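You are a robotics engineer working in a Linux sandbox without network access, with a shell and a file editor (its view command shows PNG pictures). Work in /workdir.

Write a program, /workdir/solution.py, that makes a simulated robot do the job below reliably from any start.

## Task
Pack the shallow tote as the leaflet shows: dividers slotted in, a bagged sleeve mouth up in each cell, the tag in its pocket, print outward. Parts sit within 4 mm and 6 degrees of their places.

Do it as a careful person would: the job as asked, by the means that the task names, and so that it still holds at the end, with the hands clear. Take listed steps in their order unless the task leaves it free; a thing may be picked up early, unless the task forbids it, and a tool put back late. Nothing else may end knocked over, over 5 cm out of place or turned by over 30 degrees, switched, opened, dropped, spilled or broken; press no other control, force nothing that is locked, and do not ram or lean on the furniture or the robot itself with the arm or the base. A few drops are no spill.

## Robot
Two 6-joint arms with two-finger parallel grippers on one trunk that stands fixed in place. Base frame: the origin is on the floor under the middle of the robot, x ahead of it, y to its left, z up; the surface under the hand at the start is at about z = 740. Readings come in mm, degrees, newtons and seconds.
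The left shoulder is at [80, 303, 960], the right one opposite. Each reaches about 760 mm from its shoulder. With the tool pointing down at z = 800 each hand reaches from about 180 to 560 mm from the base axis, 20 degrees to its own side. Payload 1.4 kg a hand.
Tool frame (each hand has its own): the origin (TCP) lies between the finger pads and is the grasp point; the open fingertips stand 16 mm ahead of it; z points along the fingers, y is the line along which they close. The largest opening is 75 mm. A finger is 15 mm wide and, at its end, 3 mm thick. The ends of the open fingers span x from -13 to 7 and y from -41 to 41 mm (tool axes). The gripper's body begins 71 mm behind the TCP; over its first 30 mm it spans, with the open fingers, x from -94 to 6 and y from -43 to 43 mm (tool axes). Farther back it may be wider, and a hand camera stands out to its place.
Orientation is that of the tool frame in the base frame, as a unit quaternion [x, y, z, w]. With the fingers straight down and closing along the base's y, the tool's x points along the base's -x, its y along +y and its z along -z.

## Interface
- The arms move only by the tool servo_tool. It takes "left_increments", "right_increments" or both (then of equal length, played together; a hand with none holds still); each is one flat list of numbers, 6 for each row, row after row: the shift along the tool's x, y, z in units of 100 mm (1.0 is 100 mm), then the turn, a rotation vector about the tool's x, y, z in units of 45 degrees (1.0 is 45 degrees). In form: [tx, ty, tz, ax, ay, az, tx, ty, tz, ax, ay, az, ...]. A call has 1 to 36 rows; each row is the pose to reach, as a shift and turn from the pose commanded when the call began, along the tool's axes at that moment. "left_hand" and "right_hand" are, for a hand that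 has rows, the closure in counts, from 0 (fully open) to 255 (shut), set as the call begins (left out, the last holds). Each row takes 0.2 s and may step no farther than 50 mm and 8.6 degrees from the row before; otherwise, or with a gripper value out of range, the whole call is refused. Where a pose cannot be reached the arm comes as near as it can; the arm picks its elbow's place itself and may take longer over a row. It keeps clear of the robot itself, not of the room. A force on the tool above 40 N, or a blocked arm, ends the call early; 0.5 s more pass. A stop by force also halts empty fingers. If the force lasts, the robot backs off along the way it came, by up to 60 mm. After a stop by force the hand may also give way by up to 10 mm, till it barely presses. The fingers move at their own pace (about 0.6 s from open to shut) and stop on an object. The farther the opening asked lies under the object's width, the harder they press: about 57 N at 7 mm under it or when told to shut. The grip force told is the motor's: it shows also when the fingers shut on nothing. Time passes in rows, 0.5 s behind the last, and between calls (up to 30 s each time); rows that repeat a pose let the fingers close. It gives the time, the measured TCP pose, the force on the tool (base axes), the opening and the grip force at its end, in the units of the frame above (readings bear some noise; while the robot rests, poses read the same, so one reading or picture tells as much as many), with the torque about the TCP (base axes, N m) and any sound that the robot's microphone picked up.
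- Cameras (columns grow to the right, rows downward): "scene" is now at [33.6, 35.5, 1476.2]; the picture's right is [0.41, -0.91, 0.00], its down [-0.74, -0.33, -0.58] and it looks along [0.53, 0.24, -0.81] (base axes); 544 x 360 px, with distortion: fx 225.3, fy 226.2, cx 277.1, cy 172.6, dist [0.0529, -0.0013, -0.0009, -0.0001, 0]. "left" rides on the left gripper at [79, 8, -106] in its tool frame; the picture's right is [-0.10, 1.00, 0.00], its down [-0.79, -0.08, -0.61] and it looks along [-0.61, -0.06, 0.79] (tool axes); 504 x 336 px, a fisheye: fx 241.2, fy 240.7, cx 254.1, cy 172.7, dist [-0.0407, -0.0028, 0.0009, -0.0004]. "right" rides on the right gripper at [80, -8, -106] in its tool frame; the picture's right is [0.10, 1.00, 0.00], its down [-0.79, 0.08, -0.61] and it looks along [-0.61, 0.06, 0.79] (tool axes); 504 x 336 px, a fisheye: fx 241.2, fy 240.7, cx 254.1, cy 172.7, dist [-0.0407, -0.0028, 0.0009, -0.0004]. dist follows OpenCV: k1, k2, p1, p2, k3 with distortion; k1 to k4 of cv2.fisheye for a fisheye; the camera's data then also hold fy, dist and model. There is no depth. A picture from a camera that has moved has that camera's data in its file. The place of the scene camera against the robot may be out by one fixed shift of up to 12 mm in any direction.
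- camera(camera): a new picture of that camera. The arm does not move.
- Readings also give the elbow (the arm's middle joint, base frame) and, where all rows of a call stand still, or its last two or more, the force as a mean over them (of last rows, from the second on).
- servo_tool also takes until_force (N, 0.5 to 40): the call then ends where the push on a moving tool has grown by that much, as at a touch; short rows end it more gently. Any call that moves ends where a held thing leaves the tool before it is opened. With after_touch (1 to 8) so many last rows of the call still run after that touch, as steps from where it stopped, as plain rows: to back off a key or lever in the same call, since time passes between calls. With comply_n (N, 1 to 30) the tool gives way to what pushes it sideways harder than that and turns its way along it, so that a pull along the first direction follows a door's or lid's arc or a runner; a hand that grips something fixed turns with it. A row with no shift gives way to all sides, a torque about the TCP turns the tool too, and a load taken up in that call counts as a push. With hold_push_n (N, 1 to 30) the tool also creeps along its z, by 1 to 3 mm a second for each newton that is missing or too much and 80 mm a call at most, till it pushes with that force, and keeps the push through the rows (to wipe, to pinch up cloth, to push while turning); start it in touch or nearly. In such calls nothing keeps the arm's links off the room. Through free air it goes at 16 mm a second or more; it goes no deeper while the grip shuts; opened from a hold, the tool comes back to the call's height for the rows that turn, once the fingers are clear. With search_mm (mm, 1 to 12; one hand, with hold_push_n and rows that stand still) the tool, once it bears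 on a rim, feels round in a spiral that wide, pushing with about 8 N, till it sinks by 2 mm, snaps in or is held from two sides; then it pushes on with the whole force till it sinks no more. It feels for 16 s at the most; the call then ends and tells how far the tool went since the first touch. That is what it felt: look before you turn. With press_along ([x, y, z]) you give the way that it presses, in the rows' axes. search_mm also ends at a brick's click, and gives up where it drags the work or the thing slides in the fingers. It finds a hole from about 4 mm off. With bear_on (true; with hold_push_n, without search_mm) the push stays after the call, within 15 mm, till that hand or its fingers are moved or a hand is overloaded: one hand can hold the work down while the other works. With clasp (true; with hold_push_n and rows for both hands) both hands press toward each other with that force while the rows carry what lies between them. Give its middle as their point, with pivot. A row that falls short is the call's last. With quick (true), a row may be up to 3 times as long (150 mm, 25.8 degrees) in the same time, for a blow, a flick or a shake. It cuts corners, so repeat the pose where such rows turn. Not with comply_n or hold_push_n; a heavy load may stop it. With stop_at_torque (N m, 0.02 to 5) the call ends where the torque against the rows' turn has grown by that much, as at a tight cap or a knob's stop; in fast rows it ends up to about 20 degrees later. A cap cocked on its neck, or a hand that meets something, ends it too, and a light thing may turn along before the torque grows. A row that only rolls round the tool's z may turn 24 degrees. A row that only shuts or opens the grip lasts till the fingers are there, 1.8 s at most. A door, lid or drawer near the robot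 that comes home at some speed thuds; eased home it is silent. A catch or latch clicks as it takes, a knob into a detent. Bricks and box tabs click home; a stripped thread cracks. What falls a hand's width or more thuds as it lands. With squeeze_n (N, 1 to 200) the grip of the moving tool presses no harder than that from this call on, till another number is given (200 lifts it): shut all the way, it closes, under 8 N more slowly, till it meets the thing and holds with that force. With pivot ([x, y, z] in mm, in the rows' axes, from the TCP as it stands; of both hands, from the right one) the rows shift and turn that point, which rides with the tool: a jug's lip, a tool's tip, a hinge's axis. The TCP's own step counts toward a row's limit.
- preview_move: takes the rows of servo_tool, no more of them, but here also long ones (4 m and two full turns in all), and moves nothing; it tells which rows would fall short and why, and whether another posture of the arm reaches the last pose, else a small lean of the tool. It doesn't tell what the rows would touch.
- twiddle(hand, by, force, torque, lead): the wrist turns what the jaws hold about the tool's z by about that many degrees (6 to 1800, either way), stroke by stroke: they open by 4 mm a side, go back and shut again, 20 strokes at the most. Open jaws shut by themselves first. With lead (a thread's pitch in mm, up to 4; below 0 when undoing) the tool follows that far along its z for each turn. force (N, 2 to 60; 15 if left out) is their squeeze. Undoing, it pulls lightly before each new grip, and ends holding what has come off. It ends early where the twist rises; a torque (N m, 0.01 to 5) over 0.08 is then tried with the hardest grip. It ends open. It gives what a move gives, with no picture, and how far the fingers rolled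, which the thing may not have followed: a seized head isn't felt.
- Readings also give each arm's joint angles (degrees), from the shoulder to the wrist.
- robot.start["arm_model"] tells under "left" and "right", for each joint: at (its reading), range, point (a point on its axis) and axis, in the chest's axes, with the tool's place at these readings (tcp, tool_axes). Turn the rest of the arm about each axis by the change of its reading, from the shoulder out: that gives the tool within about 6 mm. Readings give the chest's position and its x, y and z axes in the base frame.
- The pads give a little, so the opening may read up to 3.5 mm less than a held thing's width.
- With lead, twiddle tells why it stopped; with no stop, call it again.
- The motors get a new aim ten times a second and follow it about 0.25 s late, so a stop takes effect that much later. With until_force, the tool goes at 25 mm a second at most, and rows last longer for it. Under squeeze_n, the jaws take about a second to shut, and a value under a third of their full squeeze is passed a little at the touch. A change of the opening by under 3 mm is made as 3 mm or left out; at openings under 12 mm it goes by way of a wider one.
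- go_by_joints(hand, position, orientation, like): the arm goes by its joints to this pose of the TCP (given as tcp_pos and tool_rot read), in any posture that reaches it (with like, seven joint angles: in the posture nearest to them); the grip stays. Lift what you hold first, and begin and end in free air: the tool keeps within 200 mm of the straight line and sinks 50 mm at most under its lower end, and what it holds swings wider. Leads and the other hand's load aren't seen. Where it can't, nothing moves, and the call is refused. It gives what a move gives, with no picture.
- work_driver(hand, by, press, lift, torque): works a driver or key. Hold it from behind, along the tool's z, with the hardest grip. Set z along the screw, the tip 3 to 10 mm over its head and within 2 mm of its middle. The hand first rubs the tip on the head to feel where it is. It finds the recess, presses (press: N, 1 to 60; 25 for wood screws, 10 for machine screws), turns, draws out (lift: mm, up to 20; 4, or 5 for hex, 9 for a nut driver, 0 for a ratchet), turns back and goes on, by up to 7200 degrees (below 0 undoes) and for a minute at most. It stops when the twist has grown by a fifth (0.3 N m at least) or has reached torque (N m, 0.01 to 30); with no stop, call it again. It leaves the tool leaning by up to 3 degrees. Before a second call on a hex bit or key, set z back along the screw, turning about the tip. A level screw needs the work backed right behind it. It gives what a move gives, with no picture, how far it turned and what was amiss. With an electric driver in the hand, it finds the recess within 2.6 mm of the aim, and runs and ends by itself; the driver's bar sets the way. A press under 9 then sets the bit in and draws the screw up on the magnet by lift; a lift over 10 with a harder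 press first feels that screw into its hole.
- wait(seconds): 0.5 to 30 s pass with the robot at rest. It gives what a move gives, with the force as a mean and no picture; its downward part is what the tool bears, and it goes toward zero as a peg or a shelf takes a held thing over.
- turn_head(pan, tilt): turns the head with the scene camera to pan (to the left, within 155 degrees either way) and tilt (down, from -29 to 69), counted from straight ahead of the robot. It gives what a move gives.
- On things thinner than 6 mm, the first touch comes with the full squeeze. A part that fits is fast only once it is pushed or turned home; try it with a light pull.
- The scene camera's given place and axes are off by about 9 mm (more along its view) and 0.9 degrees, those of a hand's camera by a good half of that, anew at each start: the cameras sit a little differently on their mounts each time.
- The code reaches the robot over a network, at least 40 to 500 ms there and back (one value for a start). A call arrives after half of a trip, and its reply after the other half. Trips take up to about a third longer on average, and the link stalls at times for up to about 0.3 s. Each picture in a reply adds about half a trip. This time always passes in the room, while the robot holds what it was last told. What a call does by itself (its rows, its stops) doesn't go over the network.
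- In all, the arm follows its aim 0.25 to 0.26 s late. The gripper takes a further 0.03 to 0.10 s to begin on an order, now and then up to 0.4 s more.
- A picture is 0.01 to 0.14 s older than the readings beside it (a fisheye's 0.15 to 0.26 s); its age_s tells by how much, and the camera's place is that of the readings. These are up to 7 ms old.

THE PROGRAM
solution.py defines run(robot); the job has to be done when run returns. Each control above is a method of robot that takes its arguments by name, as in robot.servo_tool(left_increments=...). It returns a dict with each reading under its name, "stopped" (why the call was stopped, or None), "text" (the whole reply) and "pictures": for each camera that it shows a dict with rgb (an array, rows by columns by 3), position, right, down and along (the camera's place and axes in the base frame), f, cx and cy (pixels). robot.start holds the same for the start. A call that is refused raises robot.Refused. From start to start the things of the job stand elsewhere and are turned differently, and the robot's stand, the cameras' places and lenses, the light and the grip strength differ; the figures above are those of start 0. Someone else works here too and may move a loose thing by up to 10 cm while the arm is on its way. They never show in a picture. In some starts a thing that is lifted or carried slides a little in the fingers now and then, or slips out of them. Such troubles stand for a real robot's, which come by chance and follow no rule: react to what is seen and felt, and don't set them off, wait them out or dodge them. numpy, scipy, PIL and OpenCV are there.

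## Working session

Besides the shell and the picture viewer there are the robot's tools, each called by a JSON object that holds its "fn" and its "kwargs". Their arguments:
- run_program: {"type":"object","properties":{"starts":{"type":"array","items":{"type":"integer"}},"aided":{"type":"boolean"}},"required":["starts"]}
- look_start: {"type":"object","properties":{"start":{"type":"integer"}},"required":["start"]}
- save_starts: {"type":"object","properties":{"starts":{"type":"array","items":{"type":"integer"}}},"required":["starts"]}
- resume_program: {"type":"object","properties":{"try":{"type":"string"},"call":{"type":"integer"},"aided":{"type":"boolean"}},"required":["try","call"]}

Start 0 reads:
clock: 0.0
left_tcp_pos: [293.1, 347.6, 1007.0]
left_tool_rot: [0.004, 1.0, 0.004, 0.002]
left_ft_force: [0.5, 0.0, 0.0]
left_wrist_torque: [0.01, -0.01, 0.0]
left_gripper_width: 75.0
left_finger_force: 0.0
left_joint angles: [-9.5, 1.9, 0.0, 96.5, 81.4, 90.4, -9.9]
left_elbow: [89.1, 305.2, 1224.1]
right_tcp_pos: [311.9, -361.2, 966.3]
right_tool_rot: [0.001, 1.0, -0.008, -0.005]
right_ft_force: [0.4, 0.6, -0.3]
right_wrist_torque: [0.0, 0.05, 0.0]
right_gripper_width: 75.0
right_finger_force: 0.1
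right_joint angles: [-11.1, 7.0, 0.0, 100.4, 73.0, 91.0, -11.0]
right_elbow: [111.0, -309.9, 1222.0]
chest position: [0.0, 0.0, 960.1]
chest axes: [[1.0, -0.0002, 0.0], [0.0002, 1.0, 0.0], [0.0, 0.0, 1.0]]
head pan, tilt: [24.1, 54.4]
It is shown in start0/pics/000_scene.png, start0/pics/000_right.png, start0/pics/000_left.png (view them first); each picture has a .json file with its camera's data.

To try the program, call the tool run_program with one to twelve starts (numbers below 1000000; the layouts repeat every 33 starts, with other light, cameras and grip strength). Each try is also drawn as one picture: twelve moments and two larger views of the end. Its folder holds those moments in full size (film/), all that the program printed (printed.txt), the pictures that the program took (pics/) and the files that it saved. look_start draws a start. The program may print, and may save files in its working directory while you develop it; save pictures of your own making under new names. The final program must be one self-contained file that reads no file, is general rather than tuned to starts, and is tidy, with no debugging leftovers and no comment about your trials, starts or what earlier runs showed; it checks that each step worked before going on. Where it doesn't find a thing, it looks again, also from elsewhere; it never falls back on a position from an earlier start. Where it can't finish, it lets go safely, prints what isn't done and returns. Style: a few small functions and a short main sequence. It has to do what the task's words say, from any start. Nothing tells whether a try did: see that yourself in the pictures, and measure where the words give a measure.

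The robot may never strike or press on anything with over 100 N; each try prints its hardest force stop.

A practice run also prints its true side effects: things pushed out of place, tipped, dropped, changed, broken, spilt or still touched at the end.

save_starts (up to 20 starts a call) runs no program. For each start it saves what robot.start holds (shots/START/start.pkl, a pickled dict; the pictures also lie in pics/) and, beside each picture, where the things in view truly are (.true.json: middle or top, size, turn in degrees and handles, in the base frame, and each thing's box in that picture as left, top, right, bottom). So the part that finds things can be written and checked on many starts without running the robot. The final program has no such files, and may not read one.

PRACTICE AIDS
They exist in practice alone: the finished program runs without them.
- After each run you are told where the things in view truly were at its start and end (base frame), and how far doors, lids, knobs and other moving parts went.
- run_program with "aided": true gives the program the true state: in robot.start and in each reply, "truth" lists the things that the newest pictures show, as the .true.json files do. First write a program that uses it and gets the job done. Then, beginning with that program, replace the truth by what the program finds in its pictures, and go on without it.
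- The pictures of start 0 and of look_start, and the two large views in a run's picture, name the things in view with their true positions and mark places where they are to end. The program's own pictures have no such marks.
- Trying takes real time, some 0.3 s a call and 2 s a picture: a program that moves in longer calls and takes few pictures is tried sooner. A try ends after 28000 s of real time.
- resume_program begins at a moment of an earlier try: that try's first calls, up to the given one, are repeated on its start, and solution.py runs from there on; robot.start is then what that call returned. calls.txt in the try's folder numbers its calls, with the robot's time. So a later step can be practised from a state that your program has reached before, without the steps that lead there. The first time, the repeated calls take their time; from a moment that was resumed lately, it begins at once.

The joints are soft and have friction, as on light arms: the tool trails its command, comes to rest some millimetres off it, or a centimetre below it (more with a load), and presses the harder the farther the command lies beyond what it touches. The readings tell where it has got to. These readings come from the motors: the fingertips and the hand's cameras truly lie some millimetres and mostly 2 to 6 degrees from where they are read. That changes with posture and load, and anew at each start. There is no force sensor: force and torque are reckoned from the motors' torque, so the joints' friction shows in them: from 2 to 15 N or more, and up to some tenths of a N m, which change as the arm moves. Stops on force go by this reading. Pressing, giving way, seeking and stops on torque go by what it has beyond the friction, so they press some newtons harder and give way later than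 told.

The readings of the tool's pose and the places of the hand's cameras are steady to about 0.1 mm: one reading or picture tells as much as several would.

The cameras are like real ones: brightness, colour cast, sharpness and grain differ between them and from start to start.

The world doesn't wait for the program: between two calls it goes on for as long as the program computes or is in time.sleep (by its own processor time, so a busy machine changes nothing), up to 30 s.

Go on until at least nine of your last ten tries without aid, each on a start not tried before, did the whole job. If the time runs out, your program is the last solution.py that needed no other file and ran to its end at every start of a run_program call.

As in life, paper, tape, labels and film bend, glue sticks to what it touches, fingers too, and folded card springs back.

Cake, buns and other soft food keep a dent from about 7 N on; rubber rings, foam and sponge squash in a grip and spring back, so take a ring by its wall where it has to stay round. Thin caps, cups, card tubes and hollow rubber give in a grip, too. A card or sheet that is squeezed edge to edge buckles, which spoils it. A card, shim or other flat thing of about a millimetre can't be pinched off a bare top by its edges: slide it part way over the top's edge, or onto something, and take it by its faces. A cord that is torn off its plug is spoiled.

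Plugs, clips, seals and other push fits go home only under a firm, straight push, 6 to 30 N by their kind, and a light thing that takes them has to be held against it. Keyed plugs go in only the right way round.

```bash
cd /workdir; ls -laR . | head -60; nproc; free -g; python3 --version; python3 -c "import cv2, scipy, numpy; print(cv2.__version__, scipy.__version__, numpy.__version__)"
```

```text
.:
total 16
drwxr-xr-x  4 agent agent 4096 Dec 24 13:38 .
drwxr-xr-x 22 root  root  4096 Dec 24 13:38 ..
drwxr-xr-x  2 agent agent 4096 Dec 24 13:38 pics
drwxr-xr-x  3 agent agent 4096 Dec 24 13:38 start0

./pics:
total 8
drwxr-xr-x 2 agent agent 4096 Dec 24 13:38 .
drwxr-xr-x 4 agent agent 4096 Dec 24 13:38 ..

./start0:
total 12
drwxr-xr-x 3 agent agent 4096 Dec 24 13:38 .
drwxr-xr-x 4 agent agent 4096 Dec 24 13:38 ..
drwxr-xr-x 2 agent agent 4096 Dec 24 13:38 pics

./start0/pics:
total 848
drwxr-xr-x 2 agent agent   4096 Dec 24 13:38 .
drwxr-xr-x 3 agent agent   4096 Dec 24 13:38 ..
-rw-r--r-- 1 agent agent    275 Jan  1  1970 000_left.json
-rw-r--r-- 1 agent agent 259636 Jan  1  1970 000_left.png
-rw-r--r-- 1 agent agent    273 Jan  1  1970 000_right.json
-rw-r--r-- 1 agent agent 277052 Jan  1  1970 000_right.png
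-rw-r--r-- 1 agent agent    273 Jan  1  1970 000_scene.json
-rw-r--r-- 1 agent agent 303704 Jan  1  1970 000_scene.png
2
               total        used        free      shared  buff/cache   available
Mem:               3           0           3           0           0           3
Swap:              0           0           0
Python 3.13.15
4.12.0 1.16.1 2.3.5
```

View /workdir/start0/pics/000_scene.png

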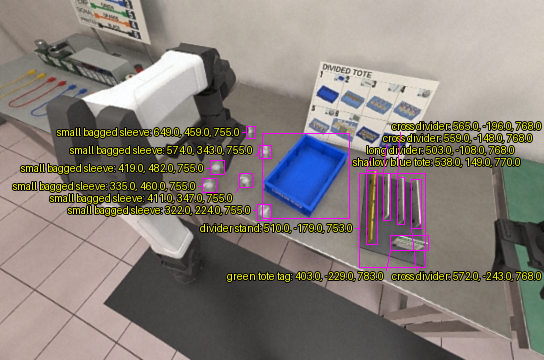

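View /workdir/start0/pics/000_right.png

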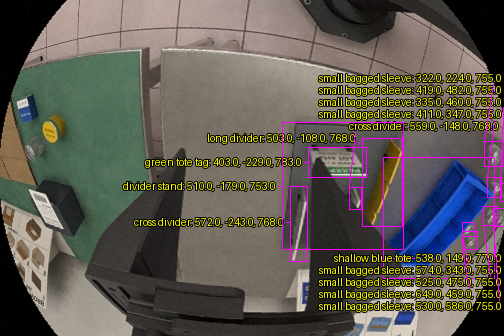

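View /workdir/start0/pics/000_left.png

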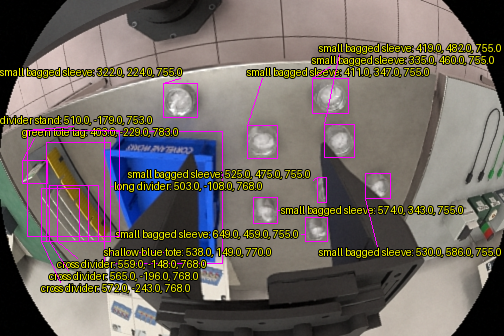

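{"fn": "save_starts", "kwargs": {"starts": [0,1,2,3,4,5,6,7,8,9,10,11,12,13,14,15,16,17,18,19]}}

```text
shots/0: start.pkl, pics/000_scene.true.json, pics/000_right.true.json, pics/000_left.true.json
shots/1: start.pkl, pics/000_scene.true.json, pics/000_right.true.json, pics/000_left.true.json
shots/2: start.pkl, pics/000_scene.true.json, pics/000_right.true.json, pics/000_left.true.json
shots/3: start.pkl, pics/000_scene.true.json, pics/000_right.true.json, pics/000_left.true.json
shots/4: start.pkl, pics/000_scene.true.json, pics/000_right.true.json, pics/000_left.true.json
shots/5: start.pkl, pics/000_scene.true.json, pics/000_right.true.json, pics/000_left.true.json
shots/6: start.pkl, pics/000_scene.true.json, pics/000_right.true.json, pics/000_left.true.json
shots/7: start.pkl, pics/000_scene.true.json, pics/000_right.true.json, pics/000_left.true.json
shots/8: start.pkl, pics/000_scene.true.json, pics/000_right.true.json, pics/000_left.true.json
shots/9: start.pkl, pics/000_scene.true.json, pics/000_right.true.json, pics/000_left.true.json
shots/10: start.pkl, pics/000_scene.true.json, pics/000_right.true.json, pics/000_left.true.json
shots/11: start.pkl, pics/000_scene.true.json, pics/000_right.true.json, pics/000_left.true.json
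shots/12: start.pkl, pics/000_scene.true.json, pics/000_right.true.json, pics/000_left.true.json
shots/13: start.pkl, pics/000_scene.true.json, pics/000_right.true.json, pics/000_left.true.json
shots/14: start.pkl, pics/000_scene.true.json, pics/000_right.true.json, pics/000_left.true.json
shots/15: start.pkl, pics/000_scene.true.json, pics/000_right.true.json, pics/000_left.true.json
shots/16: start.pkl, pics/000_scene.true.json, pics/000_right.true.json, pics/000_left.true.json
shots/17: start.pkl, pics/000_scene.true.json, pics/000_right.true.json, pics/000_left.true.json
shots/18: start.pkl, pics/000_scene.true.json, pics/000_right.true.json, pics/000_left.true.json
shots/19: start.pkl, pics/000_scene.true.json, pics/000_right.true.json, pics/000_left.true.json
```

```bash
cd /workdir; cat start0/pics/*.json; echo; ls -R shots | head -40
```

```text
{"position": [213.1, 356.3, 1112.9], "right": [0.1057, 0.9944, 0.0083], "down": [0.7833, -0.0883, 0.6152], "along": [0.6125, -0.0584, -0.7883], "f": 241.2, "cx": 254.1, "cy": 172.7, "fy": 240.7, "dist": [-0.0407, -0.0028, 0.0009, -0.0004], "model": "fisheye", "age_s": 0.193}{"position": [233.2, -366.9, 1073.3], "right": [-0.095, 0.9954, -0.0144], "down": [0.7924, 0.0843, 0.604], "along": [0.6025, 0.046, -0.7968], "f": 241.2, "cx": 254.1, "cy": 172.7, "fy": 240.7, "dist": [-0.0407, -0.0028, 0.0009, -0.0004], "model": "fisheye", "age_s": 0.197}{"position": [33.6, 35.5, 1476.2], "right": [0.4084, -0.9128, 0.0], "down": [-0.7423, -0.3321, -0.582], "along": [0.5313, 0.2377, -0.8132], "f": 225.3, "cx": 277.1, "cy": 172.6, "fy": 226.2, "dist": [0.0529, -0.0013, -0.0009, -0.0001, 0], "model": "radial", "age_s": 0.043}
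shots:
0
1
10
11
12
13
14
15
16
17
18
19
2
3
4
5
6
7
8
9

shots/0:
pics
start.pkl

shots/0/pics:
000_left.json
000_left.png
000_left.true.json
000_right.json
000_right.png
000_right.true.json
000_scene.json
000_scene.png
000_scene.true.json

shots/1:
pics
start.pkl
```

{"fn": "save_starts", "kwargs": {"starts": [20,21,22,23,24,25,26,27,28,29,30,31,32]}}

```text
shots/20: start.pkl, pics/000_scene.true.json, pics/000_right.true.json, pics/000_left.true.json
shots/21: start.pkl, pics/000_scene.true.json, pics/000_right.true.json, pics/000_left.true.json
shots/22: start.pkl, pics/000_scene.true.json, pics/000_right.true.json, pics/000_left.true.json
shots/23: start.pkl, pics/000_scene.true.json, pics/000_right.true.json, pics/000_left.true.json
shots/24: start.pkl, pics/000_scene.true.json, pics/000_right.true.json, pics/000_left.true.json
shots/25: start.pkl, pics/000_scene.true.json, pics/000_right.true.json, pics/000_left.true.json
shots/26: start.pkl, pics/000_scene.true.json, pics/000_right.true.json, pics/000_left.true.json
shots/27: start.pkl, pics/000_scene.true.json, pics/000_right.true.json, pics/000_left.true.json
shots/28: start.pkl, pics/000_scene.true.json, pics/000_right.true.json, pics/000_left.true.json
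shots/29: start.pkl, pics/000_scene.true.json, pics/000_right.true.json, pics/000_left.true.json
shots/30: start.pkl, pics/000_scene.true.json, pics/000_right.true.json, pics/000_left.true.json
shots/31: start.pkl, pics/000_scene.true.json, pics/000_right.true.json, pics/000_left.true.json
shots/32: start.pkl, pics/000_scene.true.json, pics/000_right.true.json, pics/000_left.true.json
```

```bash
cd /workdir; cat shots/0/pics/000_scene.true.json; echo; python3 -c "
import pickle
d=pickle.load(open('shots/0/start.pkl','rb'))
for k,v in d.items():
    if k=='pictures':
        for c,p in v.items(): print(c,{a:(b if a!='rgb' else b.shape) for a,b in p.items()})
    else: print(k,':',v)
"
python3 -c "
import cv2
im=cv2.imread('/workdir/shots/0/pics/000_scene.png')
cv2.imwrite('/tmp/a.png',cv2.resize(im[40:290,180:460],None,fx=5,fy=5,interpolation=cv2.INTER_CUBIC))
"
```

```text
{"time_s": 0.0, "things": [{"name": "shallow blue tote", "centre": [538.0, 149.0, 770.0], "size": [300.0, 208.0, 60.0], "yaw": 170.0, "tilt": 0, "foot_top_z": [740.0, 800.0], "box": [262, 133, 349, 218]}, {"name": "long divider", "centre": [503.0, -108.0, 768.0], "size": [274.0, 4.0, 40.0], "yaw": 8.0, "tilt": 0, "foot_top_z": [748.0, 788.0], "box": [366, 170, 377, 244]}, {"name": "cross divider", "centre": [559.0, -148.0, 768.0], "size": [174.0, 4.0, 40.0], "yaw": 8.0, "tilt": 0, "foot_top_z": [748.0, 788.0], "box": [383, 173, 390, 220]}, {"name": "cross divider", "centre": [565.0, -196.0, 768.0], "size": [174.0, 4.0, 40.0], "yaw": 8.0, "tilt": 0, "foot_top_z": [748.0, 788.0], "box": [397, 177, 404, 224]}, {"name": "cross divider", "centre": [572.0, -243.0, 768.0], "size": [174.0, 4.0, 40.0], "yaw": 8.0, "tilt": 0, "foot_top_z": [748.0, 788.0], "box": [411, 179, 421, 228]}, {"name": "green tote tag",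 "centre": [403.0, -229.0, 783.0], "size": [74.0, 3.0, 70.0], "yaw": -82.0, "tilt": 0, "foot_top_z": [748.0, 818.0], "box": [390, 235, 428, 250]}, {"name": "small bagged sleeve", "centre": [574.0, 343.0, 755.0], "size": [48.0, 48.0, 30.0], "yaw": 9.0, "tilt": 0, "foot_top_z": [740.0, 770.0], "box": [259, 145, 271, 158]}, {"name": "small bagged sleeve", "centre": [411.0, 347.0, 755.0], "size": [48.0, 48.0, 30.0], "yaw": 87.0, "tilt": 0, "foot_top_z": [740.0, 770.0], "box": [239, 173, 252, 187]}, {"name": "small bagged sleeve", "centre": [525.0, 475.0, 755.0], "size": [48.0, 48.0, 30.0], "yaw": -41.0, "tilt": 0, "foot_top_z": [740.0, 770.0]}, {"name": "small bagged sleeve", "centre": [335.0, 460.0, 755.0], "size": [48.0, 48.0, 30.0], "yaw": 125.0, "tilt": 0, "foot_top_z": [740.0, 770.0], "box": [202, 178, 216, 192]}, {"name": "small bagged sleeve", "centre": [419.0, 482.0, 755.0], "size": [48.0, 48.0, 30.0], "yaw": 146.0, "tilt": 0, "foot_top_z": [740.0, 770.0], "box": [210, 160, 224, 174]}, {"name": "small bagged sleeve", "centre": [649.0, 459.0, 755.0], "size": [48.0, 48.0, 30.0], "yaw": 60.0, "tilt": 0, "foot_top_z": [740.0, 770.0], "box": [246, 126, 255, 138]}, {"name": "small bagged sleeve", "centre": [530.0, 586.0, 755.0], "size": [48.0, 48.0, 30.0], "yaw": 17.0, "tilt": 0, "foot_top_z": [740.0, 770.0]}, {"name": "small bagged sleeve", "centre": [322.0, 224.0, 755.0], "size": [48.0, 48.0, 30.0], "yaw": -52.0, "tilt": 0, "foot_top_z": [740.0, 770.0], "box": [257, 204, 271, 220]}, {"name": "divider stand", "centre": [510.0, -179.0, 753.0], "size": [190.0, 305.0, 26.0], "yaw": -82.0, "tilt": 0, "foot_top_z": [740.0, 766.0], "box": [359, 173, 425, 267]}]}
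stopped : None
text : clock: 0.0
left_tcp_pos: [293.1, 347.6, 1007.0]
left_tool_rot: [0.004, 1.0, 0.004, 0.002]
left_ft_force: [0.5, 0.0, 0.0]
left_wrist_torque: [0.01, -0.01, 0.0]
left_gripper_width: 75.0
left_finger_force: 0.0
left_joint angles: [-9.5, 1.9, 0.0, 96.5, 81.4, 90.4, -9.9]
left_elbow: [89.1, 305.2, 1224.1]
right_tcp_pos: [311.9, -361.2, 966.3]
right_tool_rot: [0.001, 1.0, -0.008, -0.005]
right_ft_force: [0.4, 0.6, -0.3]
right_wrist_torque: [0.0, 0.05, 0.0]
right_gripper_width: 75.0
right_finger_force: 0.1
right_joint angles: [-11.1, 7.0, 0.0, 100.4, 73.0, 91.0, -11.0]
right_elbow: [111.0, -309.9, 1222.0]
chest position: [0.0, 0.0, 960.1]
chest axes: [[1.0, -0.0002, 0.0], [0.0002, 1.0, 0.0], [0.0, 0.0, 1.0]]
head pan, tilt: [24.1, 54.4]
clock : 0.0
left_tcp_pos : [293.1, 347.6, 1007.0]
left_tool_rot : [0.004, 1.0, 0.004, 0.002]
left_ft_force : [0.5, 0.0, 0.0]
left_wrist_torque : [0.01, -0.01, 0.0]
left_gripper_width : 75.0
left_finger_force : 0.0
left_joint angles : [-9.5, 1.9, 0.0, 96.5, 81.4, 90.4, -9.9]
left_elbow : [89.1, 305.2, 1224.1]
right_tcp_pos : [311.9, -361.2, 966.3]
right_tool_rot : [0.001, 1.0, -0.008, -0.005]
right_ft_force : [0.4, 0.6, -0.3]
right_wrist_torque : [0.0, 0.05, 0.0]
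right_gripper_width : 75.0
right_finger_force : 0.1
right_joint angles : [-11.1, 7.0, 0.0, 100.4, 73.0, 91.0, -11.0]
right_elbow : [111.0, -309.9, 1222.0]
chest position : [0.0, 0.0, 960.1]
chest axes : [[1.0, -0.0002, 0.0], [0.0002, 1.0, 0.0], [0.0, 0.0, 1.0]]
head pan, tilt : [24.1, 54.4]
scene {'position': array([  33.6,   35.5, 1476.2]), 'right': array([ 0.4084, -0.9128,  0.    ]), 'down': array([-0.7423, -0.3321, -0.582 ]), 'along': array([ 0.5313,  0.2377, -0.8132]), 'f': 225.3, 'cx': 277.1, 'cy': 172.6, 'fy': 226.2, 'dist': array([ 0.0529, -0.0013, -0.0009, -0.0001,  0.    ]), 'model': 'radial', 'age_s': 0.043, 'rgb': (360, 544, 3)}
right {'position': array([ 233.2, -366.9, 1073.3]), 'right': array([-0.095 ,  0.9954, -0.0144]), 'down': array([0.7924, 0.0843, 0.604 ]), 'along': array([ 0.6025,  0.046 , -0.7968]), 'f': 241.2, 'cx': 254.1, 'cy': 172.7, 'fy': 240.7, 'dist': array([-0.0407, -0.0028,  0.0009, -0.0004]), 'model': 'fisheye', 'age_s': 0.197, 'rgb': (336, 504, 3)}
left {'position': array([ 213.1,  356.3, 1112.9]), 'right': array([0.1057, 0.9944, 0.0083]), 'down': array([ 0.7833, -0.0883,  0.6152]), 'along': array([ 0.6125, -0.0584, -0.7883]), 'f': 241.2, 'cx': 254.1, 'cy': 172.7, 'fy': 240.7, 'dist': array([-0.0407, -0.0028,  0.0009, -0.0004]), 'model': 'fisheye', 'age_s': 0.193, 'rgb': (336, 504, 3)}
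arm_model : {'left': {'at': [-9.5, 1.94, 0.0, 96.45, 81.35, 90.37, -9.91], 'range': [[-148.0, 173.0], [-88.0, 118.0], [0.0, 0.0], [2.0, 175.0], [-88.0, 88.0], [2.0, 178.0], [-118.0, 118.0]], 'point': [[60.0, 300.0, -40.9], [79.7, 303.3, 0.0], [79.7, 303.3, 0.0], [88.6, 304.8, 263.8], [336.2, 346.2, 287.4], [375.5, 352.8, 213.6], [336.7, 346.5, 178.1]], 'axis': [[0.0, 0.0, -1.0], [-0.1651, 0.9863, 0.0], [0.0, 0.0, 0.0], [-0.1651, 0.9863, 0.0], [-0.1651, 0.9863, 0.0], [0.9863, 0.1651, 0.0043], [-0.0032, -0.007, 1.0]], 'slides': [False, False, False, False, False, False, False], 'tcp': [293.1, 347.8, 47.0], 'tool_axes': [[-1.0, 0.0071, -0.0032], [0.0071, 1.0, 0.007], [0.0032, 0.007, -1.0]]}, 'right': {'at': [-11.1, 6.98, 0.0, 100.4, 73.02, 91.02, -11.0], 'range': [[-148.0, 173.0], [-88.0, 118.0], [0.0, 0.0], [2.0, 175.0], [-88.0, 88.0], [2.0, 178.0], [-118.0, 118.0]], 'point': [[60.0, -300.0, -40.9], [79.6, -303.8, 0.0], [79.6, -303.8, 0.0], [111.1, -310.0, 262.0], [358.1, -358.5, 246.1], [396.4, -366.0, 171.9], [357.3, -359.0, 136.8]], 'axis': [[0.0, 0.0, 1.0], [0.1926, 0.9813, 0.0], [0.0, 0.0, 0.0], [0.1926, 0.9813, 0.0], [0.1926, 0.9813, 0.0], [-0.9813, 0.1926, 0.0069], [-0.0102, -0.0162, -0.9998]], 'slides': [False, False, False, False, False, False, False], 'tcp': [311.9, -361.0, 6.3], 'tool_axes': [[-0.9999, 0.0018, 0.0102], [0.0016, 0.9999, -0.0162], [-0.0102, -0.0162, -0.9998]]}}
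```

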